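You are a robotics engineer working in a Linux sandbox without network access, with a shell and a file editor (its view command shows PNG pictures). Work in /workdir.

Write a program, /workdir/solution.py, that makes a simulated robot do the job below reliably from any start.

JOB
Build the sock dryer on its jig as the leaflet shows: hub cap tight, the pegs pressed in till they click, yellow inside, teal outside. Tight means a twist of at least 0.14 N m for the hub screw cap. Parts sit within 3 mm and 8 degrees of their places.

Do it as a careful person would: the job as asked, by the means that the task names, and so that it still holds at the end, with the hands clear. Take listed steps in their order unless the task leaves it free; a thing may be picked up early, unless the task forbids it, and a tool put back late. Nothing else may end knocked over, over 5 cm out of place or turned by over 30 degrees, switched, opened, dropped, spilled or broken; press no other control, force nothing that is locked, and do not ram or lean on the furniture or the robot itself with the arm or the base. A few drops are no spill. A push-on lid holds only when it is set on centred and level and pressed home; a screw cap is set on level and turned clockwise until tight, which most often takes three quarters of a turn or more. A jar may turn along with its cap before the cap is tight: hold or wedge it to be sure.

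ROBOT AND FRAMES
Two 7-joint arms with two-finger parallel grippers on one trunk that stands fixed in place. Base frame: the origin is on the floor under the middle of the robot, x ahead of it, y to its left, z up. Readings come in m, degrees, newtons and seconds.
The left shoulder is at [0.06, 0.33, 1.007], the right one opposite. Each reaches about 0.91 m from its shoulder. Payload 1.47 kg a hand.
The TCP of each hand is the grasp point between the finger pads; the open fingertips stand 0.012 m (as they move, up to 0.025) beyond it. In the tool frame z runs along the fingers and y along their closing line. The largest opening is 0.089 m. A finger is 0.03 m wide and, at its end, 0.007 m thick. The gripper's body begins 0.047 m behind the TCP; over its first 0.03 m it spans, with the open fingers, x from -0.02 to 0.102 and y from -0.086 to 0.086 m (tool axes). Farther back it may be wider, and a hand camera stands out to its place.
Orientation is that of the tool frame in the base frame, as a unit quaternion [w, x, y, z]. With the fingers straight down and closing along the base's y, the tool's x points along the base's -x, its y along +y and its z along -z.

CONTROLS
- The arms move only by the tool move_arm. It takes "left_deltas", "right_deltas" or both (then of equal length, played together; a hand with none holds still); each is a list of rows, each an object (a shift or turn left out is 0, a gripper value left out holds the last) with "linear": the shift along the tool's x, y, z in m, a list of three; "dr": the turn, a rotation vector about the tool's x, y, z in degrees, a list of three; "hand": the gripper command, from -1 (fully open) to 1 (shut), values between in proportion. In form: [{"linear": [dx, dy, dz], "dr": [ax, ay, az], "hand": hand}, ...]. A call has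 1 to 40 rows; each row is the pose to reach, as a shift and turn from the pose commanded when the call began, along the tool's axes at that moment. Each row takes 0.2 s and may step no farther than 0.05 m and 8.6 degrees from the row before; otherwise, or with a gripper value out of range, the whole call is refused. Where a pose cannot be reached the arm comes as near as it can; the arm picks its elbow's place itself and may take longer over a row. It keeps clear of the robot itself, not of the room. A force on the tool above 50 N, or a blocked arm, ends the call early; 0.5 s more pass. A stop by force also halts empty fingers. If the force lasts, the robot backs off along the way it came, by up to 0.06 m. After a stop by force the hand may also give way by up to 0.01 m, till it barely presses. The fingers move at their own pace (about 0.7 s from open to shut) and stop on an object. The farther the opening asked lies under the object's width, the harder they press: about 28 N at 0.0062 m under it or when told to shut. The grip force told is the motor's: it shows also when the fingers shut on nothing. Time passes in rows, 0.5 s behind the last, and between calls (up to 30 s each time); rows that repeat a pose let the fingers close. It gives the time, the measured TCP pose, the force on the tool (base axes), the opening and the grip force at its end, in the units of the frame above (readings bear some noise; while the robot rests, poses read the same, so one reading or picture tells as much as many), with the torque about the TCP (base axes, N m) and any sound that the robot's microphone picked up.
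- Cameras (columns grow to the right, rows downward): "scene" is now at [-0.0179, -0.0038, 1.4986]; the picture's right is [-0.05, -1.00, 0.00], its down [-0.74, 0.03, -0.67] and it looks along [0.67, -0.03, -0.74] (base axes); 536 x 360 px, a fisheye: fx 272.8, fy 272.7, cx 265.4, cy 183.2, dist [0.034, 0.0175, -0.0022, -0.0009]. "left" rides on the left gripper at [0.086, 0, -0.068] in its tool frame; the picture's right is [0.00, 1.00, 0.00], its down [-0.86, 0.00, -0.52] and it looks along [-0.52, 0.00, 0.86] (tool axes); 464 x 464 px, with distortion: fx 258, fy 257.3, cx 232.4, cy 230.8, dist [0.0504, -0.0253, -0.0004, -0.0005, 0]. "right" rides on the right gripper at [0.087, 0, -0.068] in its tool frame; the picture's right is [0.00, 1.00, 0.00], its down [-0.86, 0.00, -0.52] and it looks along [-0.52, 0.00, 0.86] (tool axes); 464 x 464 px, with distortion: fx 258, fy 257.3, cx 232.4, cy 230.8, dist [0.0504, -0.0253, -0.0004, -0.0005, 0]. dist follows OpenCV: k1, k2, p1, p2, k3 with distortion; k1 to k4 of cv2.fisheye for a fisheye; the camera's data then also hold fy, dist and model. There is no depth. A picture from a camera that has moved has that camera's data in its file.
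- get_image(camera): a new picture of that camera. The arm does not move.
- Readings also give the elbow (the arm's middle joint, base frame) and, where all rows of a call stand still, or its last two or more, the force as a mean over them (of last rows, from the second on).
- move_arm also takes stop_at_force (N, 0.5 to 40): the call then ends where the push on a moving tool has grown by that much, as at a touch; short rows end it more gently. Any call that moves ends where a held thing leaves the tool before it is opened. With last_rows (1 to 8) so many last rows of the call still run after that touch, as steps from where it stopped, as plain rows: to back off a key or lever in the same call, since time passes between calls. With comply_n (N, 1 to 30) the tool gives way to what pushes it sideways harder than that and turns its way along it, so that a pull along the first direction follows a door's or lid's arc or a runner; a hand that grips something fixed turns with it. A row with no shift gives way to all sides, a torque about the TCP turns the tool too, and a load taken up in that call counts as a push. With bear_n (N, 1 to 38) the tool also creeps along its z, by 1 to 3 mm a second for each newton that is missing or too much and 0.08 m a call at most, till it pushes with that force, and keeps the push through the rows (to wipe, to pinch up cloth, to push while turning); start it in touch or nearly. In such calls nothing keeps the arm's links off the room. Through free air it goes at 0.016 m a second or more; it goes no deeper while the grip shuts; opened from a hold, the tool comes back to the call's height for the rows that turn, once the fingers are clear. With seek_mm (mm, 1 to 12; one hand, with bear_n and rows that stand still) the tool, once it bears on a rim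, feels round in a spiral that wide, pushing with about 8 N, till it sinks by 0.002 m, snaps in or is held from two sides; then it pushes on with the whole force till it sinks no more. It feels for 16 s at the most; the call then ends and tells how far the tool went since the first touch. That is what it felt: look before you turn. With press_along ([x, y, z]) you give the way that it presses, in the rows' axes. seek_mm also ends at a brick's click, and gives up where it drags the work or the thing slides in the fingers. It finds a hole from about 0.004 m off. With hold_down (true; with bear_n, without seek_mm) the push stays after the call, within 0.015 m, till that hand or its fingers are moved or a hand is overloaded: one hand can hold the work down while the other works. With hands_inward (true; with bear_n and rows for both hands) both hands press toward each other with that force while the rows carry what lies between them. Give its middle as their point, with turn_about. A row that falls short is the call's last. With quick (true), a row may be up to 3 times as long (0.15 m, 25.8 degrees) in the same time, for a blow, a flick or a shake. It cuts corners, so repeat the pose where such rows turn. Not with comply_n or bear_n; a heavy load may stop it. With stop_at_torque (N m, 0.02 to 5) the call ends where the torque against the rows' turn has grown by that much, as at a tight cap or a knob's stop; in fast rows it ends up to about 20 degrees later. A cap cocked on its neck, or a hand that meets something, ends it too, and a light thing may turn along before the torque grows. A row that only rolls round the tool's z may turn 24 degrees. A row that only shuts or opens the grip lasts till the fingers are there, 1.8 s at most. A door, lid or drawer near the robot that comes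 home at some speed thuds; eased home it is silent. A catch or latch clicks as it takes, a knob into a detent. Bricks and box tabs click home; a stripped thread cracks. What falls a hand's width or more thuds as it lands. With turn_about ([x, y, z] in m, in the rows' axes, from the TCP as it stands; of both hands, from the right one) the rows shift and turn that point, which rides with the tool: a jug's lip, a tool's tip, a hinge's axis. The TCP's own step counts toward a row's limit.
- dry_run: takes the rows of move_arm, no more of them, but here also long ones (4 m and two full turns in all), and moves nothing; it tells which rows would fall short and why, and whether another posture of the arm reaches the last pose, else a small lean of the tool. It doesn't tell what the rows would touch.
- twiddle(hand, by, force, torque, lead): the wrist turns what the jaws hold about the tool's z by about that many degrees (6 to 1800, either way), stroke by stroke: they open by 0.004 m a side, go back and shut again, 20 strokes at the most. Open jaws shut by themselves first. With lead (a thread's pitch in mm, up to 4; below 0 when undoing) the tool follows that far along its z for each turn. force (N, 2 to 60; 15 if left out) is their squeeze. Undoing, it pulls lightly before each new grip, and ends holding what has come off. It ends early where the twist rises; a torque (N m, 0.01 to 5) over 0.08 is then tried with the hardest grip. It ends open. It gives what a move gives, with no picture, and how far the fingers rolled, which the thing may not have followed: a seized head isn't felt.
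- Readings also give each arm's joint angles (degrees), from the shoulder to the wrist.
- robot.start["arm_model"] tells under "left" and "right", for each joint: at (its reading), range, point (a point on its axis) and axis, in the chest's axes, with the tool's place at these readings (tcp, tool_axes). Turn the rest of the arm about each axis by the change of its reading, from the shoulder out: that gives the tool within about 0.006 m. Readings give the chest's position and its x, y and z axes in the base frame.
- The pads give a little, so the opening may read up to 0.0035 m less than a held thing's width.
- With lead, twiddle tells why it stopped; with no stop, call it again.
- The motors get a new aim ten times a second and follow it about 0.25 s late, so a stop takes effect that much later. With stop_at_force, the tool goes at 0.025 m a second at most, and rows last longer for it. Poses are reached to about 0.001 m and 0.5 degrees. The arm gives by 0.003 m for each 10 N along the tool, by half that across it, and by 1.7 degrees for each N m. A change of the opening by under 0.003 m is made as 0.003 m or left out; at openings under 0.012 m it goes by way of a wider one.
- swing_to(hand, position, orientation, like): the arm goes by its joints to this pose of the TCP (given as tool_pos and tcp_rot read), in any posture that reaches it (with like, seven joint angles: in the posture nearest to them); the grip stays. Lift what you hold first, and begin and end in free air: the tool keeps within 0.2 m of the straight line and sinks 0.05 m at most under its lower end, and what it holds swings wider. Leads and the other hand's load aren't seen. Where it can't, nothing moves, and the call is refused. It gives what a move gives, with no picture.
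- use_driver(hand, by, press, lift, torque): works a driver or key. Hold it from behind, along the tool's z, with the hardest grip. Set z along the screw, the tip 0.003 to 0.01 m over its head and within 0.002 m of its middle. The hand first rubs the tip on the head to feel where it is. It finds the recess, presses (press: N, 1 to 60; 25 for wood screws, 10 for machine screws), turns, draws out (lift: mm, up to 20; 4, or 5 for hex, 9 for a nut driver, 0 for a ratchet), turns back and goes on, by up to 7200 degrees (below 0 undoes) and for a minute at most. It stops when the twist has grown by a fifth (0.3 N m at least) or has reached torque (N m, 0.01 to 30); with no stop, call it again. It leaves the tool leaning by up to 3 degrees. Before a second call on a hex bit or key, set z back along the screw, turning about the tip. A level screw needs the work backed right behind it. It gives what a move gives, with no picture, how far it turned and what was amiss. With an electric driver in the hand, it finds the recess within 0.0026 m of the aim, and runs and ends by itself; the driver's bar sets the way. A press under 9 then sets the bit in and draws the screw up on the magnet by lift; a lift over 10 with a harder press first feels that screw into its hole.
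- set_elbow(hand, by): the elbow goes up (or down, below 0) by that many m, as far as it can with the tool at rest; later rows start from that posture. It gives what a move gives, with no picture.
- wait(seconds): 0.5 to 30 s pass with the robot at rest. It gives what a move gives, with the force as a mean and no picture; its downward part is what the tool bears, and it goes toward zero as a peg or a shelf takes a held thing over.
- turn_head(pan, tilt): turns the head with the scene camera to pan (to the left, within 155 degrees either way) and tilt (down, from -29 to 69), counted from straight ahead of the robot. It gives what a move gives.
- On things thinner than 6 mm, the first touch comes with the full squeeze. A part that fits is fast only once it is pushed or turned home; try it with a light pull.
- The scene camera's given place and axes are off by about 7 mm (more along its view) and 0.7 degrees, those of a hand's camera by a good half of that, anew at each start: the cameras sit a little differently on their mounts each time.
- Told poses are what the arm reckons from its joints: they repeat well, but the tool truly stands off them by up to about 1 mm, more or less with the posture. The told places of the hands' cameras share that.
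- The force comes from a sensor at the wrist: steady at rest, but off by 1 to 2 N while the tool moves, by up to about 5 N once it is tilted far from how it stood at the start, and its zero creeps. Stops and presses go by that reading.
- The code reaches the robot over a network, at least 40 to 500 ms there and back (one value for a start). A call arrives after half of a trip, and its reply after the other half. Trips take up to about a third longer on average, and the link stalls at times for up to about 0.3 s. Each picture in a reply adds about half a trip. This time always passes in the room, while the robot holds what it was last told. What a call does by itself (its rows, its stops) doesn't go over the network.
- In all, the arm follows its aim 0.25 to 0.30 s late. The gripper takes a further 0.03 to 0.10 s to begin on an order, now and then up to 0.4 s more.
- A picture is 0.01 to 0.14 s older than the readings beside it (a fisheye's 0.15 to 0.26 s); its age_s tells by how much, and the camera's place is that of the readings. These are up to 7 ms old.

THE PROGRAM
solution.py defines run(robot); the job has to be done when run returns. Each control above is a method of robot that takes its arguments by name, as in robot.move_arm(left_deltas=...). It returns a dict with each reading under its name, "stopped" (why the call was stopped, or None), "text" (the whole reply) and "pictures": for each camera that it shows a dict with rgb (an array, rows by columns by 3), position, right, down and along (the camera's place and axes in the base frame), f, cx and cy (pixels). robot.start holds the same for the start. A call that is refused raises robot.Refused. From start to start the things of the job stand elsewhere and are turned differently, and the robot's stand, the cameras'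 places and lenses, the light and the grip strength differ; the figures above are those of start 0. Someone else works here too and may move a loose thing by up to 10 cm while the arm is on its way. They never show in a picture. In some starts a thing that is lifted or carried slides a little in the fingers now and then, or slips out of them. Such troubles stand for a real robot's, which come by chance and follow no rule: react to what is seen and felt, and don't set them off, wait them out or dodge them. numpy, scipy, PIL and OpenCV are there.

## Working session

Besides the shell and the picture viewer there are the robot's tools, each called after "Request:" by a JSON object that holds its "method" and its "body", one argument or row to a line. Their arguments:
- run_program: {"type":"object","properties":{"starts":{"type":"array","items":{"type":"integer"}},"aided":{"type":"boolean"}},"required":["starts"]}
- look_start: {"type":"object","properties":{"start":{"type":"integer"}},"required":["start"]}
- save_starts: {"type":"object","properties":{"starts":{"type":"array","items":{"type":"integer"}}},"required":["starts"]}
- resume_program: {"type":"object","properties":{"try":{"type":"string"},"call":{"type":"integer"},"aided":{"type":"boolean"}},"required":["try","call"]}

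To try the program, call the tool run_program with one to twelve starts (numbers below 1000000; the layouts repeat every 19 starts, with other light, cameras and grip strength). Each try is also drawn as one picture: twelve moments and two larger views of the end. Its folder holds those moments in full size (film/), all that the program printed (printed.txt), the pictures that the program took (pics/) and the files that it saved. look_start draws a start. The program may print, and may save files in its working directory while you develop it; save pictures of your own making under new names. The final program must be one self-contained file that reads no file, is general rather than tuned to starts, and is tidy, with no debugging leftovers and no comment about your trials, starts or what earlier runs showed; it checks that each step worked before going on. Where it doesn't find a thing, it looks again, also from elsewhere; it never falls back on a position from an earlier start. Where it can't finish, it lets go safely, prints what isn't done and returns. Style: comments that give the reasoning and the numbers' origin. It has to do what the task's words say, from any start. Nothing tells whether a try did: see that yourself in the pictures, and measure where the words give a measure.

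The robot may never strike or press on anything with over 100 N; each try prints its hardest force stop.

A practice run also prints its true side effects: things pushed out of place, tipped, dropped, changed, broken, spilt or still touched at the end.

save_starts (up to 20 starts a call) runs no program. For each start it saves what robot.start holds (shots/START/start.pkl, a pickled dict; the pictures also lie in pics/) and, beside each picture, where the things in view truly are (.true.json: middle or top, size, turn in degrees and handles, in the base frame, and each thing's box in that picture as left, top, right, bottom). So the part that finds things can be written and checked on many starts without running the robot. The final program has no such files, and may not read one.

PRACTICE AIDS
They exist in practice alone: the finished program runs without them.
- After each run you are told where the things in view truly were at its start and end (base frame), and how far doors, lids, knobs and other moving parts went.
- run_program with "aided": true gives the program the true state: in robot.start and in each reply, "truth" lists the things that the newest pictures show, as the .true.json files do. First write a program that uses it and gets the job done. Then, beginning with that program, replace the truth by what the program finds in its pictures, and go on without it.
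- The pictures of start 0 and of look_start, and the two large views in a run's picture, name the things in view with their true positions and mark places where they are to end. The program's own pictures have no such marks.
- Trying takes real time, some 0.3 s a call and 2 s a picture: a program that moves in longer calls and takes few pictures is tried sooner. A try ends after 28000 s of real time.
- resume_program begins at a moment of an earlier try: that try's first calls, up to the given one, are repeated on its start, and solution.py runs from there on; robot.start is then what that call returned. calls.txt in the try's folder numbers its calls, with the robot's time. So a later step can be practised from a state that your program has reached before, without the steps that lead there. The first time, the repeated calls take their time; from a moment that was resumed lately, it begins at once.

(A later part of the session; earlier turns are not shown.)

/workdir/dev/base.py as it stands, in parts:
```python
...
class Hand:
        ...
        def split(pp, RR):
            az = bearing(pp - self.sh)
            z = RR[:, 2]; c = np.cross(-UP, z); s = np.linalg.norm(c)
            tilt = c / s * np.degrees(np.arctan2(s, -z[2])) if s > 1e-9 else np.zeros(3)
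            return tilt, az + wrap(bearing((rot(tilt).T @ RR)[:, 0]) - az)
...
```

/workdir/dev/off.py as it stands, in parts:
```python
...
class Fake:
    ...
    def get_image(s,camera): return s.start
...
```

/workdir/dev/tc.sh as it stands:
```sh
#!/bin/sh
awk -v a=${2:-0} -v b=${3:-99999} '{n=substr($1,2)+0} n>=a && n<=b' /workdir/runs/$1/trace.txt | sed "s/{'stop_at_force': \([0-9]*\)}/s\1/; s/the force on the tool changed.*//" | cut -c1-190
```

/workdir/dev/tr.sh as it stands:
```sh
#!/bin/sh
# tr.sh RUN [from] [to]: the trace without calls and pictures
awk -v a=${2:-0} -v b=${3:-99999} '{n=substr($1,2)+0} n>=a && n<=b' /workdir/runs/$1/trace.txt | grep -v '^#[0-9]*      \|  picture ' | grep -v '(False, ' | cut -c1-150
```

Request:
{"method": "run_program", "body": {
  "starts": [65,66,67,68,69,70,71,72,73,74,75]
}}

```text
start 65: the program ran to its end; ended at 1214 s after 736 calls; force stops 0; side effects: none; picture: runs/037_start65/film.png
truly, at the start (base frame, m): sock dryer arm middle [0.54, 0.24, 0.739], turned 93.0 degrees; sock dryer arm middle [0.59, 0.378, 0.739], turned 82.0 degrees; sock dryer arm middle [0.649, 0.372, 0.739], turned 87.0 degrees; sock dryer arm middle [0.716, 0.336, 0.739], turned 100.0 degrees; sock dryer arm middle [0.776, 0.304, 0.739], turned 83.0 degrees; sock dryer arm middle [0.911, 0.258, 0.739], turned 82.0 degrees; yellow sock peg middle [0.604, -0.228, 0.767], turned 0.0 degrees; teal sock peg middle [0.712, -0.228, 0.767], turned 0.0 degrees; yellow sock peg middle [0.604, -0.27, 0.767], turned 0.0 degrees; teal sock peg middle [0.712, -0.27, 0.767], turned 0.0 degrees; yellow sock peg middle [0.604, -0.312, 0.767], turned 0.0 degrees; teal sock peg middle [0.712, -0.312, 0.767], turned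 0.0 degrees; yellow sock peg middle [0.658, -0.228, 0.767], turned 0.0 degrees; teal sock peg middle [0.766, -0.228, 0.767], turned 0.0 degrees; yellow sock peg middle [0.658, -0.27, 0.767], turned 0.0 degrees; teal sock peg middle [0.766, -0.27, 0.767], turned 0.0 degrees
truly, at the end (base frame, m): sock dryer arm middle [0.71, -0.06, 0.817], turned -90.0 degrees; sock dryer arm middle [0.788, 0.075, 0.817], turned 30.0 degrees; sock dryer arm middle [0.788, -0.015, 0.817], turned -30.0 degrees; sock dryer arm middle [0.711, 0.12, 0.817], turned 90.0 degrees; sock dryer arm middle [0.633, -0.014, 0.817], turned -150.0 degrees; sock dryer arm middle [0.633, 0.075, 0.817], turned 150.0 degrees; yellow sock peg middle [0.79, 0.076, 0.846], turned 31.0 degrees; teal sock peg middle [0.844, 0.108, 0.846], turned 29.0 degrees; yellow sock peg middle [0.79, -0.016, 0.846], turned -30.0 degrees; teal sock peg middle [0.844, -0.048, 0.846], turned -31.0 degrees; yellow sock peg middle [0.711, 0.122, 0.846], turned 90.0 degrees; teal sock peg middle [0.711, 0.185, 0.846], turned 90.0 degrees; yellow sock peg middle [0.631, -0.015, 0.846], turned 31.0 degrees; teal sock peg middle [0.577, -0.047, 0.846], turned 30.0 degrees; yellow sock peg middle [0.631, 0.076, 0.846], turned -30.0 degrees; teal sock peg middle [0.576, 0.108, 0.846], turned -30.0 degrees
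[]

start 66: the program ran to its end; ended at 1080 s after 703 calls; force stops 0; side effects: none; picture: runs/037_start66/film.png
truly, at the start (base frame, m): sock dryer arm middle [0.568, 0.225, 0.739], turned 94.0 degrees; sock dryer arm middle [0.61, 0.316, 0.739], turned 92.0 degrees; sock dryer arm middle [0.674, 0.246, 0.739], turned 87.0 degrees; sock dryer arm middle [0.728, 0.359, 0.739], turned 91.0 degrees; sock dryer arm middle [0.771, 0.354, 0.739], turned 88.0 degrees; sock dryer arm middle [0.847, 0.323, 0.739], turned 116.0 degrees; yellow sock peg middle [0.604, -0.228, 0.767], turned 0.0 degrees; teal sock peg middle [0.712, -0.228, 0.767], turned 0.0 degrees; yellow sock peg middle [0.604, -0.27, 0.767], turned 0.0 degrees; teal sock peg middle [0.712, -0.27, 0.767], turned 0.0 degrees; yellow sock peg middle [0.604, -0.312, 0.767], turned 0.0 degrees; teal sock peg middle [0.712, -0.312, 0.767], turned 0.0 degrees; yellow sock peg middle [0.658, -0.228, 0.767], turned 0.0 degrees; teal sock peg middle [0.766, -0.228, 0.767], turned 0.0 degrees; yellow sock peg middle [0.658, -0.27, 0.767], turned 0.0 degrees; teal sock peg middle [0.766, -0.27, 0.767], turned 0.0 degrees
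truly, at the end (base frame, m): sock dryer arm middle [0.71, 0.119, 0.817], turned 90.0 degrees; sock dryer arm middle [0.709, -0.061, 0.817], turned -91.0 degrees; sock dryer arm middle [0.632, 0.074, 0.817], turned 150.0 degrees; sock dryer arm middle [0.788, 0.074, 0.817], turned 30.0 degrees; sock dryer arm middle [0.787, -0.016, 0.817], turned -31.0 degrees; sock dryer arm middle [0.632, -0.015, 0.817], turned -150.0 degrees; yellow sock peg middle [0.79, 0.075, 0.846], turned 30.0 degrees; teal sock peg middle [0.844, 0.107, 0.846], turned 30.0 degrees; yellow sock peg middle [0.789, -0.017, 0.846], turned -31.0 degrees; teal sock peg middle [0.843, -0.049, 0.846], turned -31.0 degrees; yellow sock peg middle [0.71, 0.121, 0.846], turned 90.0 degrees; teal sock peg middle [0.709, 0.184, 0.846], turned 90.0 degrees; yellow sock peg middle [0.63, -0.016, 0.846], turned 31.0 degrees; teal sock peg middle [0.576, -0.048, 0.846], turned 30.0 degrees; yellow sock peg middle [0.63, 0.075, 0.846], turned -29.0 degrees; teal sock peg middle [0.575, 0.106, 0.846], turned -29.0 degrees
[]

start 67: the program ran to its end; ended at 1062 s after 723 calls; force stops 0; side effects: none; picture: runs/037_start67/film.png
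truly, at the start (base frame, m): sock dryer arm middle [0.509, 0.247, 0.739], turned 93.0 degrees; sock dryer arm middle [0.597, 0.318, 0.739], turned 81.0 degrees; sock dryer arm middle [0.662, 0.348, 0.739], turned 79.0 degrees; sock dryer arm middle [0.72, 0.311, 0.739], turned 88.0 degrees; sock dryer arm middle [0.765, 0.347, 0.739], turned 86.0 degrees; sock dryer arm middle [0.859, 0.297, 0.739], turned 89.0 degrees; yellow sock peg middle [0.604, -0.228, 0.767], turned 0.0 degrees; teal sock peg middle [0.712, -0.228, 0.767], turned 0.0 degrees; yellow sock peg middle [0.604, -0.27, 0.767], turned 0.0 degrees; teal sock peg middle [0.712, -0.27, 0.767], turned 0.0 degrees; yellow sock peg middle [0.604, -0.312, 0.767], turned 0.0 degrees; teal sock peg middle [0.712, -0.312, 0.767], turned 0.0 degrees; yellow sock peg middle [0.658, -0.228, 0.767], turned 0.0 degrees; teal sock peg middle [0.766, -0.228, 0.767], turned 0.0 degrees; yellow sock peg middle [0.658, -0.27, 0.767], turned 0.0 degrees; teal sock peg middle [0.766, -0.27, 0.767], turned 0.0 degrees
truly, at the end (base frame, m): sock dryer arm middle [0.71, -0.06, 0.817], turned -91.0 degrees; sock dryer arm middle [0.788, 0.075, 0.817], turned 31.0 degrees; sock dryer arm middle [0.789, -0.015, 0.817], turned -30.0 degrees; sock dryer arm middle [0.71, 0.12, 0.817], turned 91.0 degrees; sock dryer arm middle [0.632, -0.015, 0.817], turned -150.0 degrees; sock dryer arm middle [0.633, 0.075, 0.817], turned 150.0 degrees; yellow sock peg middle [0.79, 0.076, 0.846], turned 30.0 degrees; teal sock peg middle [0.844, 0.108, 0.846], turned 31.0 degrees; yellow sock peg middle [0.79, -0.016, 0.846], turned -30.0 degrees; teal sock peg middle [0.845, -0.047, 0.846], turned -30.0 degrees; teal sock peg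 middle [0.708, 0.185, 0.846], turned 91.0 degrees; yellow sock peg middle [0.63, -0.016, 0.846], turned 31.0 degrees; teal sock peg middle [0.576, -0.048, 0.846], turned 30.0 degrees; yellow sock peg middle [0.631, 0.076, 0.846], turned -28.0 degrees; teal sock peg middle [0.576, 0.107, 0.846], turned -29.0 degrees; yellow sock peg middle [0.71, -0.062, 0.846], turned 89.0 degrees
[]

start 68: the program ran to its end; ended at 1228 s after 708 calls; force stops 0; side effects: none; picture: runs/037_start68/film.png
truly, at the start (base frame, m): sock dryer arm middle [0.54, 0.319, 0.739], turned 65.0 degrees; sock dryer arm middle [0.622, 0.315, 0.739], turned 98.0 degrees; sock dryer arm middle [0.677, 0.375, 0.739], turned 92.0 degrees; sock dryer arm middle [0.716, 0.369, 0.739], turned 93.0 degrees; sock dryer arm middle [0.773, 0.353, 0.739], turned 97.0 degrees; sock dryer arm middle [0.833, 0.372, 0.739], turned 99.0 degrees; yellow sock peg middle [0.604, -0.228, 0.767], turned 0.0 degrees; teal sock peg middle [0.712, -0.228, 0.767], turned 0.0 degrees; yellow sock peg middle [0.604, -0.27, 0.767], turned 0.0 degrees; teal sock peg middle [0.712, -0.27, 0.767], turned 0.0 degrees; yellow sock peg middle [0.604, -0.312, 0.767], turned 0.0 degrees; teal sock peg middle [0.712, -0.312, 0.767], turned 0.0 degrees; yellow sock peg middle [0.658, -0.228, 0.767], turned 0.0 degrees; teal sock peg middle [0.766, -0.228, 0.767], turned 0.0 degrees; yellow sock peg middle [0.658, -0.27, 0.767], turned 0.0 degrees; teal sock peg middle [0.766, -0.27, 0.767], turned 0.0 degrees
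truly, at the end (base frame, m): sock dryer arm middle [0.709, -0.059, 0.817], turned -90.0 degrees; sock dryer arm middle [0.787, 0.075, 0.817], turned 29.0 degrees; sock dryer arm middle [0.787, -0.014, 0.817], turned -30.0 degrees; sock dryer arm middle [0.709, 0.12, 0.817], turned 90.0 degrees; sock dryer arm middle [0.632, -0.015, 0.817], turned -150.0 degrees; sock dryer arm middle [0.632, 0.075, 0.817], turned 150.0 degrees; yellow sock peg middle [0.789, 0.076, 0.846], turned 29.0 degrees; teal sock peg middle [0.844, 0.106, 0.846], turned 28.0 degrees; yellow sock peg middle [0.789, -0.015, 0.846], turned -30.0 degrees; teal sock peg middle [0.843, -0.047, 0.846], turned -31.0 degrees; yellow sock peg middle [0.709, 0.122, 0.846], turned 90.0 degrees; teal sock peg middle [0.71, 0.185, 0.846], turned 89.0 degrees; yellow sock peg middle [0.63, -0.017, 0.846], turned 30.0 degrees; teal sock peg middle [0.575, -0.048, 0.846], turned 30.0 degrees; yellow sock peg middle [0.63, 0.076, 0.846], turned -30.0 degrees; teal sock peg middle [0.575, 0.108, 0.846], turned -29.0 degrees
[]

start 69: the program ran to its end; ended at 1160 s after 735 calls; force stops 0; side effects: none; picture: runs/037_start69/film.png
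truly, at the start (base frame, m): sock dryer arm middle [0.529, 0.213, 0.739], turned 110.0 degrees; sock dryer arm middle [0.595, 0.379, 0.739], turned 89.0 degrees; sock dryer arm middle [0.659, 0.295, 0.739], turned 97.0 degrees; sock dryer arm middle [0.712, 0.372, 0.739], turned 92.0 degrees; sock dryer arm middle [0.752, 0.307, 0.739], turned 86.0 degrees; sock dryer arm middle [0.892, 0.311, 0.739], turned 88.0 degrees; yellow sock peg middle [0.604, -0.228, 0.767], turned 0.0 degrees; teal sock peg middle [0.712, -0.228, 0.767], turned 0.0 degrees; yellow sock peg middle [0.604, -0.27, 0.767], turned 0.0 degrees; teal sock peg middle [0.712, -0.27, 0.767], turned 0.0 degrees; yellow sock peg middle [0.604, -0.312, 0.767], turned 0.0 degrees; teal sock peg middle [0.712, -0.312, 0.767], turned 0.0 degrees; yellow sock peg middle [0.658, -0.228, 0.767], turned 0.0 degrees; teal sock peg middle [0.766, -0.228, 0.767], turned 0.0 degrees; yellow sock peg middle [0.658, -0.27, 0.767], turned 0.0 degrees; teal sock peg middle [0.766, -0.27, 0.767], turned 0.0 degrees
truly, at the end (base frame, m): sock dryer arm middle [0.71, 0.121, 0.817], turned 91.0 degrees; sock dryer arm middle [0.71, -0.059, 0.817], turned -91.0 degrees; sock dryer arm middle [0.633, -0.014, 0.817], turned -150.0 degrees; sock dryer arm middle [0.789, 0.076, 0.817], turned 30.0 degrees; sock dryer arm middle [0.633, 0.075, 0.817], turned 151.0 degrees; sock dryer arm middle [0.788, -0.015, 0.817], turned -31.0 degrees; teal sock peg middle [0.845, 0.108, 0.846], turned 30.0 degrees; yellow sock peg middle [0.79, -0.016, 0.846], turned -31.0 degrees; yellow sock peg middle [0.71, 0.123, 0.847], turned 91.0 degrees; teal sock peg middle [0.709, 0.186, 0.846], turned 91.0 degrees; yellow sock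 peg middle [0.631, -0.015, 0.846], turned 30.0 degrees; teal sock peg middle [0.577, -0.047, 0.846], turned 30.0 degrees; yellow sock peg middle [0.631, 0.076, 0.846], turned -29.0 degrees; teal sock peg middle [0.576, 0.107, 0.846], turned -29.0 degrees; yellow sock peg middle [0.71, -0.061, 0.846], turned 89.0 degrees; teal sock peg middle [0.709, -0.124, 0.846], turned 89.0 degrees
Looking again, as the arm is not where it was.
[]

start 70: the program ran to its end; ended at 1015 s after 687 calls; force stops 0; side effects: none; picture: runs/037_start70/film.png
truly, at the start (base frame, m): sock dryer arm middle [0.53, 0.351, 0.739], turned 96.0 degrees; sock dryer arm middle [0.62, 0.365, 0.739], turned 98.0 degrees; sock dryer arm middle [0.668, 0.367, 0.739], turned 86.0 degrees; sock dryer arm middle [0.724, 0.369, 0.739], turned 90.0 degrees; sock dryer arm middle [0.776, 0.335, 0.739], turned 90.0 degrees; sock dryer arm middle [0.896, 0.335, 0.739], turned 114.0 degrees; yellow sock peg middle [0.604, -0.228, 0.767], turned 0.0 degrees; teal sock peg middle [0.712, -0.228, 0.767], turned 0.0 degrees; yellow sock peg middle [0.604, -0.27, 0.767], turned 0.0 degrees; teal sock peg middle [0.712, -0.27, 0.767], turned 0.0 degrees; yellow sock peg middle [0.604, -0.312, 0.767], turned 0.0 degrees; teal sock peg middle [0.712, -0.312, 0.767], turned 0.0 degrees; yellow sock peg middle [0.658, -0.228, 0.767], turned 0.0 degrees; teal sock peg middle [0.766, -0.228, 0.767], turned 0.0 degrees; yellow sock peg middle [0.658, -0.27, 0.767], turned 0.0 degrees; teal sock peg middle [0.766, -0.27, 0.767], turned 0.0 degrees
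truly, at the end (base frame, m): sock dryer arm middle [0.741, -0.067, 0.824], turned -71.0 degrees; sock dryer arm middle [0.771, 0.085, 0.822], turned 48.0 degrees; sock dryer arm middle [0.799, 0.002, 0.822], turned -11.0 degrees; sock dryer arm middle [0.683, 0.103, 0.824], turned 108.0 degrees; sock dryer arm middle [0.653, -0.05, 0.827], turned -131.0 degrees; sock dryer arm middle [0.623, 0.036, 0.826], turned 168.0 degrees; yellow sock peg middle [0.774, 0.088, 0.85], turned 48.0 degrees; teal sock peg middle [0.816, 0.135, 0.846], turned 49.0 degrees; yellow sock peg middle [0.803, 0.002, 0.851], turned -12.0 degrees; yellow sock peg middle [0.682, 0.107, 0.853], turned 107.0 degrees; teal sock peg middle [0.663, 0.166, 0.85], turned 107.0 degrees; yellow sock peg middle [0.652, -0.053, 0.855], turned 50.0 degrees; teal sock peg middle [0.766, -0.228, 0.767], turned 0.0 degrees; yellow sock peg middle [0.62, 0.037, 0.855], turned -11.0 degrees; teal sock peg middle [0.806, -0.261, 0.743], turned -95.0 degrees; yellow sock peg middle [0.742, -0.068, 0.853], turned 106.0 degrees
Looking again, as the right hand fell short.
Looking again, as the right hand fell short.
Looking again, as the right hand fell short.
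Looking again, as the right hand was stopped on its way.
Looking again, as the right hand was stopped on its way.
Giving up, as the right hand was stopped on its way.

start 71: the program ran to its end; ended at 1113 s after 725 calls; force stops 0; side effects: none; picture: runs/037_start71/film.png
truly, at the start (base frame, m): sock dryer arm middle [0.546, 0.2, 0.739], turned 97.0 degrees; sock dryer arm middle [0.594, 0.366, 0.739], turned 99.0 degrees; sock dryer arm middle [0.668, 0.281, 0.739], turned 89.0 degrees; sock dryer arm middle [0.714, 0.323, 0.739], turned 90.0 degrees; sock dryer arm middle [0.779, 0.266, 0.739], turned 86.0 degrees; sock dryer arm middle [0.855, 0.29, 0.739], turned 84.0 degrees; yellow sock peg middle [0.604, -0.228, 0.767], turned 0.0 degrees; teal sock peg middle [0.712, -0.228, 0.767], turned 0.0 degrees; yellow sock peg middle [0.604, -0.27, 0.767], turned 0.0 degrees; teal sock peg middle [0.712, -0.27, 0.767], turned 0.0 degrees; yellow sock peg middle [0.604, -0.312, 0.767], turned 0.0 degrees; teal sock peg middle [0.712, -0.312, 0.767], turned 0.0 degrees; yellow sock peg middle [0.658, -0.228, 0.767], turned 0.0 degrees; teal sock peg middle [0.766, -0.228, 0.767], turned 0.0 degrees; yellow sock peg middle [0.658, -0.27, 0.767], turned 0.0 degrees; teal sock peg middle [0.766, -0.27, 0.767], turned 0.0 degrees
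truly, at the end (base frame, m): sock dryer arm middle [0.71, 0.12, 0.817], turned 90.0 degrees; sock dryer arm middle [0.71, -0.06, 0.817], turned -90.0 degrees; sock dryer arm middle [0.632, -0.015, 0.817], turned -150.0 degrees; sock dryer arm middle [0.788, 0.075, 0.817], turned 30.0 degrees; sock dryer arm middle [0.788, -0.015, 0.817], turned -30.0 degrees; sock dryer arm middle [0.632, 0.075, 0.817], turned 150.0 degrees; yellow sock peg middle [0.79, 0.076, 0.846], turned 31.0 degrees; teal sock peg middle [0.845, 0.107, 0.846], turned 29.0 degrees; yellow sock peg middle [0.79, -0.016, 0.846], turned -31.0 degrees; teal sock peg middle [0.844, -0.048, 0.846], turned -31.0 degrees; yellow sock peg middle [0.71, 0.122, 0.846], turned 91.0 degrees; teal sock peg middle [0.71, 0.185, 0.846], turned 89.0 degrees; yellow sock peg middle [0.63, -0.016, 0.846], turned 30.0 degrees; teal sock peg middle [0.576, -0.048, 0.846], turned 30.0 degrees; yellow sock peg middle [0.631, 0.076, 0.846], turned -29.0 degrees; teal sock peg middle [0.576, 0.107, 0.846], turned -29.0 degrees
[]

start 72: the program ran to its end; ended at 1074 s after 711 calls; force stops 0; side effects: none; picture: runs/037_start72/film.png
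truly, at the start (base frame, m): sock dryer arm middle [0.519, 0.296, 0.739], turned 83.0 degrees; sock dryer arm middle [0.614, 0.36, 0.739], turned 83.0 degrees; sock dryer arm middle [0.663, 0.255, 0.739], turned 89.0 degrees; sock dryer arm middle [0.717, 0.365, 0.739], turned 99.0 degrees; sock dryer arm middle [0.774, 0.281, 0.739], turned 85.0 degrees; sock dryer arm middle [0.898, 0.257, 0.739], turned 77.0 degrees; yellow sock peg middle [0.604, -0.228, 0.767], turned 0.0 degrees; teal sock peg middle [0.712, -0.228, 0.767], turned 0.0 degrees; yellow sock peg middle [0.604, -0.27, 0.767], turned 0.0 degrees; teal sock peg middle [0.712, -0.27, 0.767], turned 0.0 degrees; yellow sock peg middle [0.604, -0.312, 0.767], turned 0.0 degrees; teal sock peg middle [0.712, -0.312, 0.767], turned 0.0 degrees; yellow sock peg middle [0.658, -0.228, 0.767], turned 0.0 degrees; teal sock peg middle [0.766, -0.228, 0.767], turned 0.0 degrees; yellow sock peg middle [0.658, -0.27, 0.767], turned 0.0 degrees; teal sock peg middle [0.766, -0.27, 0.767], turned 0.0 degrees
truly, at the end (base frame, m): sock dryer arm middle [0.71, -0.06, 0.817], turned -91.0 degrees; sock dryer arm middle [0.788, 0.075, 0.817], turned 30.0 degrees; sock dryer arm middle [0.633, -0.015, 0.817], turned -150.0 degrees; sock dryer arm middle [0.788, -0.015, 0.817], turned -30.0 degrees; sock dryer arm middle [0.711, 0.12, 0.817], turned 90.0 degrees; sock dryer arm middle [0.633, 0.075, 0.817], turned 151.0 degrees; yellow sock peg middle [0.79, 0.076, 0.846], turned 31.0 degrees; teal sock peg middle [0.845, 0.108, 0.846], turned 29.0 degrees; yellow sock peg middle [0.79, -0.016, 0.846], turned -31.0 degrees; teal sock peg middle [0.845, -0.048, 0.846], turned -31.0 degrees; teal sock peg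 middle [0.711, 0.185, 0.846], turned 90.0 degrees; yellow sock peg middle [0.631, -0.016, 0.846], turned 30.0 degrees; teal sock peg middle [0.576, -0.047, 0.846], turned 30.0 degrees; yellow sock peg middle [0.63, 0.076, 0.846], turned -28.0 degrees; teal sock peg middle [0.576, 0.107, 0.846], turned -29.0 degrees; yellow sock peg middle [0.71, -0.062, 0.846], turned 89.0 degrees
[]

start 73: the program ran to its end; ended at 1010 s after 704 calls; force stops 0; side effects: none; picture: runs/037_start73/film.png
truly, at the start (base frame, m): sock dryer arm middle [0.559, 0.215, 0.739], turned 88.0 degrees; sock dryer arm middle [0.596, 0.248, 0.739], turned 89.0 degrees; sock dryer arm middle [0.665, 0.298, 0.739], turned 91.0 degrees; sock dryer arm middle [0.715, 0.324, 0.739], turned 89.0 degrees; sock dryer arm middle [0.857, 0.282, 0.739], turned 87.0 degrees; sock dryer arm middle [0.773, 0.3, 0.739], turned 79.0 degrees; yellow sock peg middle [0.604, -0.228, 0.767], turned 0.0 degrees; teal sock peg middle [0.712, -0.228, 0.767], turned 0.0 degrees; yellow sock peg middle [0.604, -0.27, 0.767], turned 0.0 degrees; teal sock peg middle [0.712, -0.27, 0.767], turned 0.0 degrees; yellow sock peg middle [0.604, -0.312, 0.767], turned 0.0 degrees; teal sock peg middle [0.712, -0.312, 0.767], turned 0.0 degrees; yellow sock peg middle [0.658, -0.228, 0.767], turned 0.0 degrees; teal sock peg middle [0.766, -0.228, 0.767], turned 0.0 degrees; yellow sock peg middle [0.658, -0.27, 0.767], turned 0.0 degrees; teal sock peg middle [0.766, -0.27, 0.767], turned 0.0 degrees
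truly, at the end (base frame, m): sock dryer arm middle [0.71, 0.12, 0.817], turned 90.0 degrees; sock dryer arm middle [0.632, -0.014, 0.817], turned -150.0 degrees; sock dryer arm middle [0.632, 0.075, 0.817], turned 151.0 degrees; sock dryer arm middle [0.709, -0.059, 0.817], turned -90.0 degrees; sock dryer arm middle [0.788, -0.014, 0.817], turned -30.0 degrees; sock dryer arm middle [0.787, 0.076, 0.817], turned 30.0 degrees; yellow sock peg middle [0.789, 0.077, 0.846], turned 30.0 degrees; teal sock peg middle [0.844, 0.108, 0.846], turned 29.0 degrees; yellow sock peg middle [0.79, -0.015, 0.846], turned -30.0 degrees; teal sock peg middle [0.844, -0.046, 0.846], turned -31.0 degrees; yellow sock peg middle [0.71, 0.122, 0.846], turned 90.0 degrees; teal sock peg middle [0.709, 0.186, 0.846], turned 90.0 degrees; yellow sock peg middle [0.63, -0.015, 0.846], turned 30.0 degrees; teal sock peg middle [0.576, -0.047, 0.846], turned 30.0 degrees; yellow sock peg middle [0.63, 0.076, 0.846], turned -29.0 degrees; teal sock peg middle [0.575, 0.107, 0.846], turned -29.0 degrees
[]

start 74: the program ran to its end; ended at 1082 s after 708 calls; force stops 0; side effects: none; picture: runs/037_start74/film.png
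truly, at the start (base frame, m): sock dryer arm middle [0.524, 0.334, 0.739], turned 94.0 degrees; sock dryer arm middle [0.587, 0.327, 0.739], turned 94.0 degrees; sock dryer arm middle [0.665, 0.291, 0.739], turned 97.0 degrees; sock dryer arm middle [0.721, 0.339, 0.739], turned 82.0 degrees; sock dryer arm middle [0.786, 0.304, 0.739], turned 90.0 degrees; sock dryer arm middle [0.876, 0.302, 0.739], turned 67.0 degrees; yellow sock peg middle [0.604, -0.228, 0.767], turned 0.0 degrees; teal sock peg middle [0.712, -0.228, 0.767], turned 0.0 degrees; yellow sock peg middle [0.604, -0.27, 0.767], turned 0.0 degrees; teal sock peg middle [0.712, -0.27, 0.767], turned 0.0 degrees; yellow sock peg middle [0.604, -0.312, 0.767], turned 0.0 degrees; teal sock peg middle [0.712, -0.312, 0.767], turned 0.0 degrees; yellow sock peg middle [0.658, -0.228, 0.767], turned 0.0 degrees; teal sock peg middle [0.766, -0.228, 0.767], turned 0.0 degrees; yellow sock peg middle [0.658, -0.27, 0.767], turned 0.0 degrees; teal sock peg middle [0.766, -0.27, 0.767], turned 0.0 degrees
truly, at the end (base frame, m): sock dryer arm middle [0.709, -0.06, 0.817], turned -90.0 degrees; sock dryer arm middle [0.787, 0.075, 0.817], turned 29.0 degrees; sock dryer arm middle [0.709, 0.12, 0.817], turned 90.0 degrees; sock dryer arm middle [0.787, -0.014, 0.817], turned -30.0 degrees; sock dryer arm middle [0.633, -0.015, 0.817], turned -150.0 degrees; sock dryer arm middle [0.632, 0.075, 0.817], turned 150.0 degrees; yellow sock peg middle [0.789, 0.076, 0.846], turned 30.0 degrees; teal sock peg middle [0.844, 0.107, 0.846], turned 29.0 degrees; yellow sock peg middle [0.789, -0.016, 0.846], turned -31.0 degrees; teal sock peg middle [0.844, -0.047, 0.846], turned -31.0 degrees; yellow sock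 peg middle [0.709, 0.122, 0.846], turned 90.0 degrees; teal sock peg middle [0.71, 0.185, 0.846], turned 90.0 degrees; yellow sock peg middle [0.631, -0.016, 0.846], turned 30.0 degrees; teal sock peg middle [0.576, -0.048, 0.846], turned 30.0 degrees; yellow sock peg middle [0.63, 0.076, 0.846], turned -29.0 degrees; teal sock peg middle [0.575, 0.107, 0.846], turned -29.0 degrees
[]

start 75: the program ran to its end; ended at 1367 s after 750 calls; force stops 0; side effects: none; picture: runs/037_start75/film.png
truly, at the start (base frame, m): sock dryer arm middle [0.551, 0.301, 0.739], turned 69.0 degrees; sock dryer arm middle [0.622, 0.342, 0.739], turned 91.0 degrees; sock dryer arm middle [0.667, 0.329, 0.739], turned 90.0 degrees; sock dryer arm middle [0.716, 0.372, 0.739], turned 79.0 degrees; sock dryer arm middle [0.853, 0.345, 0.739], turned 90.0 degrees; sock dryer arm middle [0.778, 0.322, 0.739], turned 82.0 degrees; yellow sock peg middle [0.604, -0.228, 0.767], turned 0.0 degrees; teal sock peg middle [0.712, -0.228, 0.767], turned 0.0 degrees; yellow sock peg middle [0.604, -0.27, 0.767], turned 0.0 degrees; teal sock peg middle [0.712, -0.27, 0.767], turned 0.0 degrees; yellow sock peg middle [0.604, -0.312, 0.767], turned 0.0 degrees; teal sock peg middle [0.712, -0.312, 0.767], turned 0.0 degrees; yellow sock peg middle [0.658, -0.228, 0.767], turned 0.0 degrees; teal sock peg middle [0.766, -0.228, 0.767], turned 0.0 degrees; yellow sock peg middle [0.658, -0.27, 0.767], turned 0.0 degrees; teal sock peg middle [0.766, -0.27, 0.767], turned 0.0 degrees
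truly, at the end (base frame, m): sock dryer arm middle [0.71, -0.06, 0.817], turned -91.0 degrees; sock dryer arm middle [0.788, 0.075, 0.817], turned 30.0 degrees; sock dryer arm middle [0.789, -0.015, 0.817], turned -31.0 degrees; sock dryer arm middle [0.71, 0.12, 0.817], turned 90.0 degrees; sock dryer arm middle [0.633, 0.074, 0.817], turned 151.0 degrees; sock dryer arm middle [0.633, -0.014, 0.817], turned -150.0 degrees; yellow sock peg middle [0.79, 0.076, 0.846], turned 29.0 degrees; teal sock peg middle [0.845, 0.107, 0.846], turned 30.0 degrees; yellow sock peg middle [0.71, 0.122, 0.846], turned 90.0 degrees; teal sock peg middle [0.845, -0.048, 0.846], turned -32.0 degrees; yellow sock peg middle [0.791, -0.016, 0.846], turned -32.0 degrees; teal sock peg middle [0.71, 0.185, 0.846], turned 90.0 degrees; yellow sock peg middle [0.631, -0.015, 0.846], turned 31.0 degrees; teal sock peg middle [0.576, -0.047, 0.846], turned 30.0 degrees; yellow sock peg middle [0.631, 0.076, 0.846], turned -28.0 degrees; teal sock peg middle [0.576, 0.106, 0.846], turned -29.0 degrees
Looking again, as the left hand was stopped on its way.
[]
```

```bash
cd /workdir; cp solution.py dev/best_037.py; n=$(grep -m1 TROUBLE runs/037_start70/trace.txt | sed 's/#\([0-9]*\).*/\1/'); dev/tc.sh 037_start70 $((n-32)) $((n+8)) | grep -v picture | cut -c1-165
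```

```text
#641 hold [0. 0. 0.] [0. 0. 0.]
#641   fit [-0.3  0.3  0.5  0.   0.   0.1] 1.00 0.52
#641 fit_seated_arm -> [-0.3  0.3  0.5]/0.1
#642      move_ r 1  [ 709.  -125.5  900.2] F [ 1.1 -0.7  0.1] Tz 0.01 w 0.012 
#643      move_ r 3 s6 [ 709.1 -125.5  887.5] F [ 0.9 -0.6  0.5] Tz 0.03 w 0.012 
#644      move_ r 11 s4 [ 709.4 -125.5  878.2] F [ 0.9 -0.4  0.5] Tz 0.02 w 0.012 ['stopped in row 8 (right hand): 
#645      move_ r 5 s4 [ 709.4 -125.5  878.2] F [ 0.9 -0.7  0.9] Tz 0.01 w 0.012 ['stopped in row 3 (right hand): 
#645 touch -> 5.8
#646      move_ r 1  [ 709.7 -125.4  878.1] F [ 0.  -1.2  4.3] Tz 0.01 w 0.012 
#647      move_ r 1  [ 710.  -125.   877.3] F [ 0.2 -1.2  6.7] Tz 0.02 w 0.012 
#648      move_ r 1  [ 709.7 -125.4  876.6] F [-1.3 -1.   9.6] Tz 0.01 w 0.012 
#649      move_ r 1  [ 710.1 -125.4  875.8] F [-1.2 -1.6 11.7] Tz 0.03 w 0.012 
#650      move_ r 1  [ 710.1 -125.2  875.3] F [-1.4 -1.3 14.4] Tz 0.01 w 0.012 
#651      move_ r 1  [ 709.6 -125.2  871.4] F [ 0.2 -1.7 13.3] Tz 0.04 w 0.012 ['heard: snap']
#651 press -> (True, 'dz -1.0', array([ 0.2, -1.7, 13.3]))
#651 ease (array([ -2. ,  -0.6, -11.2]), array([-0.2,  0.8, -0.1]))
#652      move_ r 12  [ 709.1 -125.1  871.2] F [ 1.7 -0.9  2.7] Tz -0.03 w 0.012 
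#652 ease -> (array([ 0.2,  0.5, -0.6]), array([-0.1,  0. ,  0.1]), array([ 1.7, -0.9,  2.7]))
#653      move_ r 2  [ 709.  -125.2  870.5] F [ 1.  -0.8  0.6] Tz 0.01 w 0.024 
#654      move_ r 3 s6 [ 708.9 -125.4  884.3] F [ 1.  -0.5  0.2] Tz 0.02 w 0.024 
#655      move_ r 2  [ 709.2 -125.3  910.2] F [ 1.  -0.6  0.1] Tz 0.01 w 0.024 
#655 fit_one STATE 655 teal peg t=976
#655 plan -> ('teal peg', 'right', '[ 766.7 -270.1  799. ]/-0.7', 'slot 150', 'yaw -1', 'lean', 3, 180)
#656      move_ r 2  [ 709.3 -125.2  949.9] F [ 0.5 -0.8  0. ] Tz 0.02 w 0.024 
#657      swing r 0  [ 766.4 -270.7  838.9] F [ 0.8 -0.4  0.8] Tz 0.01 w 0.024 
#659   fit [-0.9 -0.1 -0.7  0.   0.   0.4] 0.96 1.00
#659 measure -> (True, '[ 765.3 -270.2  798.3]/-0.3')
#660      move_ r 1  [ 765.  -270.4  833.6] F [ 0.9 -0.9  0.6] Tz 0.02 w 0.024 
#661      move_ r 9 s6 [ 765.  -270.7  793.2] F [ 0.8 -0.7  0.4] Tz 0.01 w 0.024 
#662      move_ r 2  [ 764.9 -270.7  793.1] F [ 0.6 -0.7  0.8] Tz 0.01 w 0.012 
#663      move_ r 6 s6 [ 765.4 -270.1  821.4] F [ 0.6 -0.6  0.4] Tz 0.02 w 0.012 
#665 hold [0. 0. 0.] [0. 0. 0.]
#666      move_ r 5  [ 765.  -270.4  941.7] F [ 0.9 -0.3  0.5] Tz 0.01 w 0.012 
#667      swing r 0  [575.8 107.6 981.7] F [ 1.1 -1.   0.2] Tz 0.02 w 0.012 
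#668      move_ r 3  [575.2 107.7 916.9] F [ 0.8 -0.8  0.5] Tz 0.01 w 0.012 
#670 hold [0. 0. 0.] [0. 0. 0.]
#670   fit [ 1.6 -2.1  0.9  0.   0.   1. ] 0.82 0.55
#670 fit_seated_arm -> [ 1.6 -2.1  0.9]/1.0
#671      move_ r 1  [575.3 108.1 905.8] F [ 0.  -1.6  7.4] Tz 0.02 w 0.012 
#672      move_ r 1  [575.3 109.2 905.4] F [ 0.8 -2.  12. ] Tz 0.03 w 0.012 
#672 fit_one TROUBLE the right hand fell short
#673      move_ r 3  [573.  109.  958.7] F [ 0.7 -0.7 -1.5] Tz 0.05 w 0.012 
#674      move_ r 1  [575.9 108.4 971.7] F [ 1.2 -1.  -0.9] Tz 0.01 w 0.012 
#675      swing r 0  [ 764.6 -269.8  944.7] F [ 0.7 -0.8  0.2] Tz 0.0 w 0.012 
#676      move_ r 5  [ 766.2 -270.1  831.3] F [-0.3 -0.9  8.7] Tz 0.01 w 0.012 
#677      move_ r 1  [ 766.9 -270.   831.3] F [ 0.4 -0.6 13.8] Tz 0.01 w 0.012 
#677 put_back TROUBLE the right hand fell short
#678      move_ r 1  [ 767.1 -269.8  831.3] F [ 1.1 -0.5 20.2] Tz 0.02 w 0.012 
#679      move_ r 1  [ 767.4 -271.3  831. ] F [ 2.4 -0.8 26. ] Tz 0.02 w 0.012 
#679 put_back TROUBLE the right hand fell short
#680      move_ r 1  [ 765. -269.  827.] F [ 2.3 -0.9 27.2] Tz 0.04 w 0.012 
```

```bash
cd /workdir && n=$(grep -m1 TROUBLE runs/037_start75/trace.txt | sed 's/#\([0-9]*\).*/\1/'); dev/tc.sh 037_start75 $((n-8)) $((n+1)) | grep -v picture | cut -c1-175; echo; dev/tr.sh 037_start69 | grep -A2 'press ->' | grep 'press\|ease ->' | head -4; for s in 65 66 67 68 69 70 71 72 73 74 75; do echo $s $(grep 'press ->' runs/037_start$s/trace.txt | sed "s/.*\[.* \([-0-9.]*\) *\]).*/\1/") '|' $(grep ' hold' runs/037_start$s/trace.txt | awk '{gsub(/[\[\]]/," "); if ($7>2||$7<-2) printf "%s ", $7}'); done
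```

```text
#268      move_ l 2  [709.6  29.8 862.3] F [-0.5  0.3  0.2] Tz 0.0 w 0.0316 
#269      move_ l 36 {'stop_at_torque': 0.12} [709.9  30.2 861.4] F [-0.5  0.   0.3] Tz 0.02 w 0.0316 
#270      move_ l 2  [709.9  30.2 861.4] F [-0.2  0.3  0.1] Tz 0.01 w 0.0428 
#271      move_ l 2  [709.4  30.5 892.2] F [-0.6  0.5  0. ] Tz 0.01 w 0.0428 
#272      swing l 0  [709.5  30.2 907.4] F [0.  0.9 0.6] Tz 0.0 w 0.0428 
#274   fit [-0.5  0.1 -2.4  0.   0.   0. ] 0.78 1.00
#275      move_ l 1  [709.5  30.3 890.2] F [-0.5  0.1  0.6] Tz 0.02 w 0.0428 
#276      move_ l 7 s6 [709.2  30.3 860.3] F [-0.4  0.2  0.6] Tz 0.01 w 0.0428 ['stopped in row 7 (left hand): 
#276 tighten TROUBLE the left hand was stopped on its way
#277      move_ l 7 s6 [709.1  30.3 890.2] F [-0.5  0.6  0.3] Tz 0.0 w 0.0428 

#377 press -> (True, 'dz -0.1', array([-2. , -1.6, 10.3]))
#378 ease -> (array([0.1, 0.5, 0.8]), array([-0.1, -0.2, -0.1]), array([-0.7,  1. ,  2.8]))
#411 press -> (True, 'dz -0.5', array([-1. ,  0.7, 20.3]))
#412 ease -> (array([0.1, 0.1, 0.4]), array([-0.2,  0.2, -0. ]), array([0.1, 1.1, 2.5]))
65 1.2 15.7 15.9 10.9 14.8 20.4 13.4 2.6 11.3 18.7 |
66 0.2 20.8 14.1 11.4 16.6 11.4 12.2 22.6 12.8 12.6 22.5 |
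67 17.5 20.1 19.9 14.6 11.5 14.4 19.8 2.3 17.8 25.2 22.4 15.3 |
68 22.5 0.6 16.7 12.6 9.9 10.9 1.7 13.9 2.1 20.7 24.6 14.3 |
69 10.3 20.3 19.2 18.2 14.1 12.4 10.5 20.9 2.7 11.3 23.2 23.1 |
70 18.2 19.8 1.5 17.8 22.2 12.5 14.5 12.7 13.3 | 2.9
71 20.7 1.2 16.2 19.9 20.7 12.7 2.9 3.2 15.1 12.4 14.8 |
72 14.2 15.1 12.9 10.2 13.2 3.9 14.8 3.6 16.1 12.4 |
73 12.5 21.3 18.9 18.2 17.8 14.4 11.7 13.8 16.1 |
74 15.3 12.8 16.4 15.6 21.1 19.5 15.5 23.5 23.3 |
75 14.3 17.9 19.6 23.4 18.4 13.3 14.8 3.1 23.8 | 3.5
```

```bash
cd /workdir && cat dev/pics.py dev/lib.py | head -60; python3 dev/pics.py 037_start70 641 665 670
```

```text
exec(open('/workdir/dev/lib.py').read())
L=pks(sys.argv[1]); ns=[int(a) for a in sys.argv[2:]]
sc=2 if len(ns)==1 else 1.4 if len(ns)<=4 else 1
ims=[]
for n in ns:
    im=cv2.resize(L[n][0]['rgb'][...,::-1],(464,464)); im=cv2.resize(im,None,fx=sc,fy=sc,interpolation=cv2.INTER_CUBIC)
    cv2.putText(im,str(n),(5,20),0,0.7,(0,0,255),2); ims.append(im)
tile(ims,min(len(ims),2 if len(ims)<=4 else 3))
import pickle, time, sys
for _f in ('p1_geometry','p2_hand','p3_vision'): exec(open('/workdir/src/%s.py'%_f).read())
np.set_printoptions(precision=2, suppress=True, linewidth=200)
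def load(run): return {n:(p,r) for n,p,r in pickle.load(open('/workdir/runs/%s/log.pkl'%run,'rb'))}
def toolpose(r,side=None):
    side=side or r['side']
    return Pose(r[side+'_tool_pos'], Rotation.from_quat(np.roll(r[side+'_tcp_rot'],-1)).as_matrix())
def calib(A, side):
    v=View(A[side+'hub0'][0]); h=spot_jig(v,np.array([.71,.03,.82]),0.06,0.82+BOARD+np.arange(-0.06,0.061,0.005))
    m=fit_hub(v,h); vs=[View(A[side+'hub%d'%i][0]) for i in (0,1,2,5,6)]
    cams=[toolpose(A[side+'hub%d'%i][1]).inverse*v.told for i,v in zip((0,1,2,5,6),vs)]
    cam=Pose(np.mean([c.p for c in cams],0),Rotation.from_matrix([c.R for c in cams]).mean().as_matrix())
    vs=[View(A[side+'hub%d'%i][0]) for i in (0,1,2,5,6)]
    c=calibrate(vs,[fit_hub(v,m.value.p).value for v in vs],cam)
    rgb,seen=v.colours(rim(c.value[1].p+BOARD*UP,0.1)[None]); white=255*np.median(rgb[seen],0)/BOARD_COLOUR
    return c.value[0],c.value[1],white,c.score
def view_of(pr,mount,white):
    p,r=pr; T=toolpose(r)
    return View(p,mount,white).hiding([T(q[:,:3]) for q in finger_parts(r[r['side']+'_opening'])])
def draw(v,sets,sc=2,mask=True):
    im=np.uint8(np.clip(v.rgb[...,::-1]*220,0,255)); 
    if mask: im[v.clear==0,0]=160
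    im=cv2.resize(im,None,fx=sc,fy=sc,interpolation=cv2.INTER_CUBIC)
    for pts in sets:
        for u in v.project(pts): cv2.circle(im,tuple(np.int32(np.round(((u+0.5)*sc-0.5)*16))),10,(0,0,255),-1,cv2.LINE_AA,4)
    return im[::-1,::-1]
def tile(ims,w):
    ims=list(ims)
    while len(ims)%w: ims.append(ims[0]*0)
    cv2.imwrite('/tmp/v.png',np.vstack([np.hstack(ims[i:i+w]) for i in range(0,len(ims),w)]))
class FakeRobot:
    class Refused(Exception): pass
    def __init__(s,n): s.start=pickle.load(open('/workdir/shots/%d/start.pkl'%n,'rb'))
def pks(run):
    out={}
    with open('/workdir/runs/%s/log.pks'%run,'rb') as f:
        while True:
            try: n,p,r=pickle.load(f)
            except EOFError: break
            out[int(n)]=(p,r)
    return out
def vw(pr):
    p,r=pr
    if 'mount' not in r: return View(p)
    T=toolpose(r)
    if 'camera' in r: p=dict(p,position=T.p-View(p).told.R@Pose(*r['camera']).inverse.p)
    v=View(p,Pose(*r['mount']),r['white'])
    return v.hiding([T(q[:,:3]) for q in finger_parts(r[r['side']+'_opening'])])
```

View /tmp/v.png

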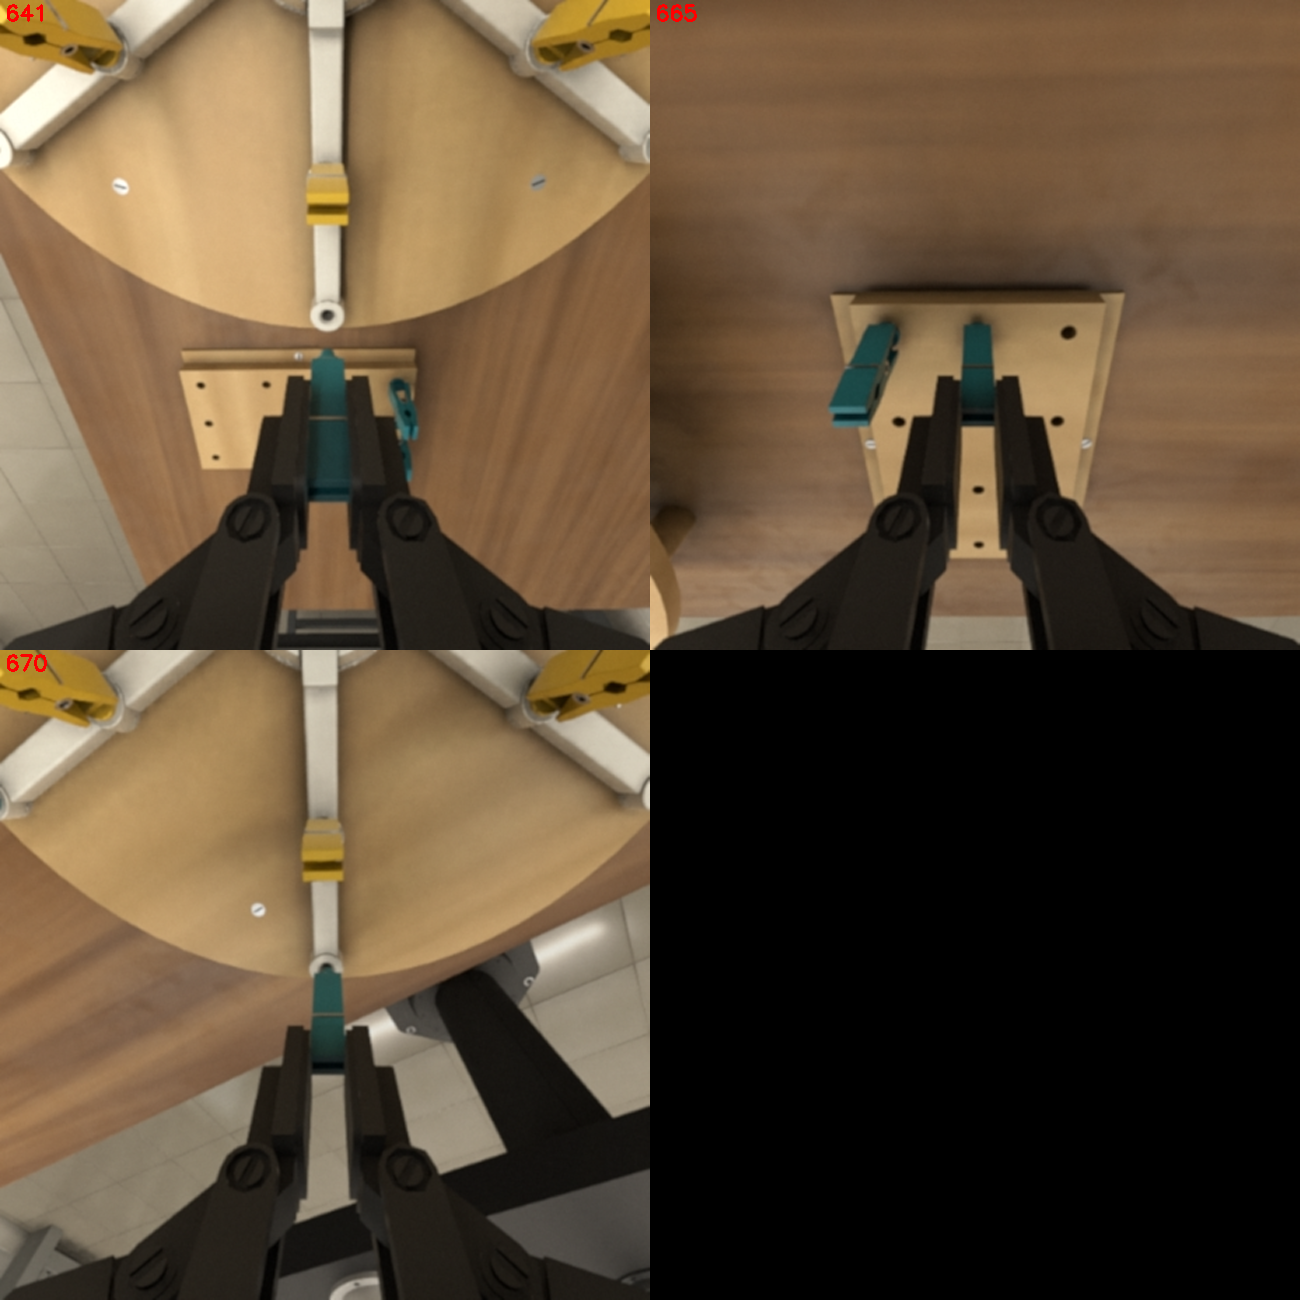

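```bash
cd /workdir; cat > solution.py <<'E'
import numpy as np
from scipy.spatial.transform import Rotation
def run(robot):
    def tr():
        return [(t['centre'][2], t['foot_top_z'], t['tilt']) for t in robot.get_image(camera='right').get('truth') or [] if 'yellow' in t['name'] and 0.83 < t['centre'][2] < 0.856]
    def rd(tag, r): print(tag, r['right_tool_pos'][2], r['right_contact_force'][2], [l[:60] for l in r['text'].split('\n') if 'heard' in l or 'stopped' in l], tr())
    R = Rotation.from_quat(np.roll(robot.start['right_tcp_rot'], -1)).as_matrix(); d = R.T @ [0, 0, -1]
    def go(*mm, **k): rd(str(mm[:3]), robot.move_arm(right_deltas=[{'linear': (d * m / 1000).tolist()} for m in mm], **k))
    rd('start', robot.start)
    for i in range(4): go(5)
    go(*(-20 * np.sin(np.linspace(0, np.pi / 2, 13)[1:]) ** 2))
    go(-2); go(2)
    raise SystemExit
E
dev/tc.sh 037_start69 369 381 | cut -c1-120
```

```text
#369      move_ r 3  [708.8 115.4 911.7] F [-0.6  0.   0. ] Tz -0.08 w 0.012 
#370      move_ r 3 s6 [709.  115.5 899.4] F [-0.7  0.2  0.1] Tz -0.09 w 0.012 
#371      move_ r 11 s4 [709.4 115.2 888.8] F [-0.5  0.2  0.7] Tz -0.09 w 0.012 ['stopped in row 9 (right hand): 
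#372      move_ r 5 s4 [709.4 115.2 888.3] F [-0.6  0.3  0.1] Tz -0.08 w 0.012 ['stopped in row 4 (right hand): 
#372 touch -> 4.9
#373      move_ r 1  [709.6 115.5 888.3] F [-1.3  0.3  2.6] Tz -0.11 w 0.012 
#374      move_ r 1  [709.4 115.2 888. ] F [-1.4 -0.3  6. ] Tz -0.09 w 0.012 
#375      move_ r 1  [709.6 115.  887.3] F [-1.4 -1.4  8.5] Tz -0.05 w 0.012 
#376      move_ r 1  [709.6 114.9 886.6] F [-2.4 -1.9 10.3] Tz -0.06 w 0.012 
#377      move_ r 1  [709.9 115.2 883.3] F [-2.  -1.6 10.3] Tz -0.14 w 0.012 ['heard: snap']
#377 press -> (True, 'dz -0.1', array([-2. , -1.6, 10.3]))
#377 ease (array([ -1.2,   0.3, -10. ]), array([-0. ,  0.7,  0.3]))
#378      move_ r 12  [709.7 114.4 883.2] F [-0.7  1.   2.8] Tz -0.11 w 0.012 
#378 ease -> (array([0.1, 0.5, 0.8]), array([-0.1, -0.2, -0.1]), array([-0.7,  1. ,  2.8]))
#379      move_ r 2  [709.3 114.6 882.7] F [-0.6  0.2 -0.1] Tz -0.09 w 0.0239 
#380      move_ r 3 s6 [708.8 114.8 897.2] F [-0.9 -0.2  0. ] Tz -0.11 w 0.0239 
#381      move_ r 2  [708.6 115.5 924.2] F [-0.3  0.4  0.1] Tz -0.06 w 0.0239 
#381 fit_one STATE 381 yellow peg t=681
#381 plan -> ('yellow peg', 'right', '[ 603.8 -269.7  799.5]/0.3', 'slot -30', 'yaw 0', 'lean', 45, 0)
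```

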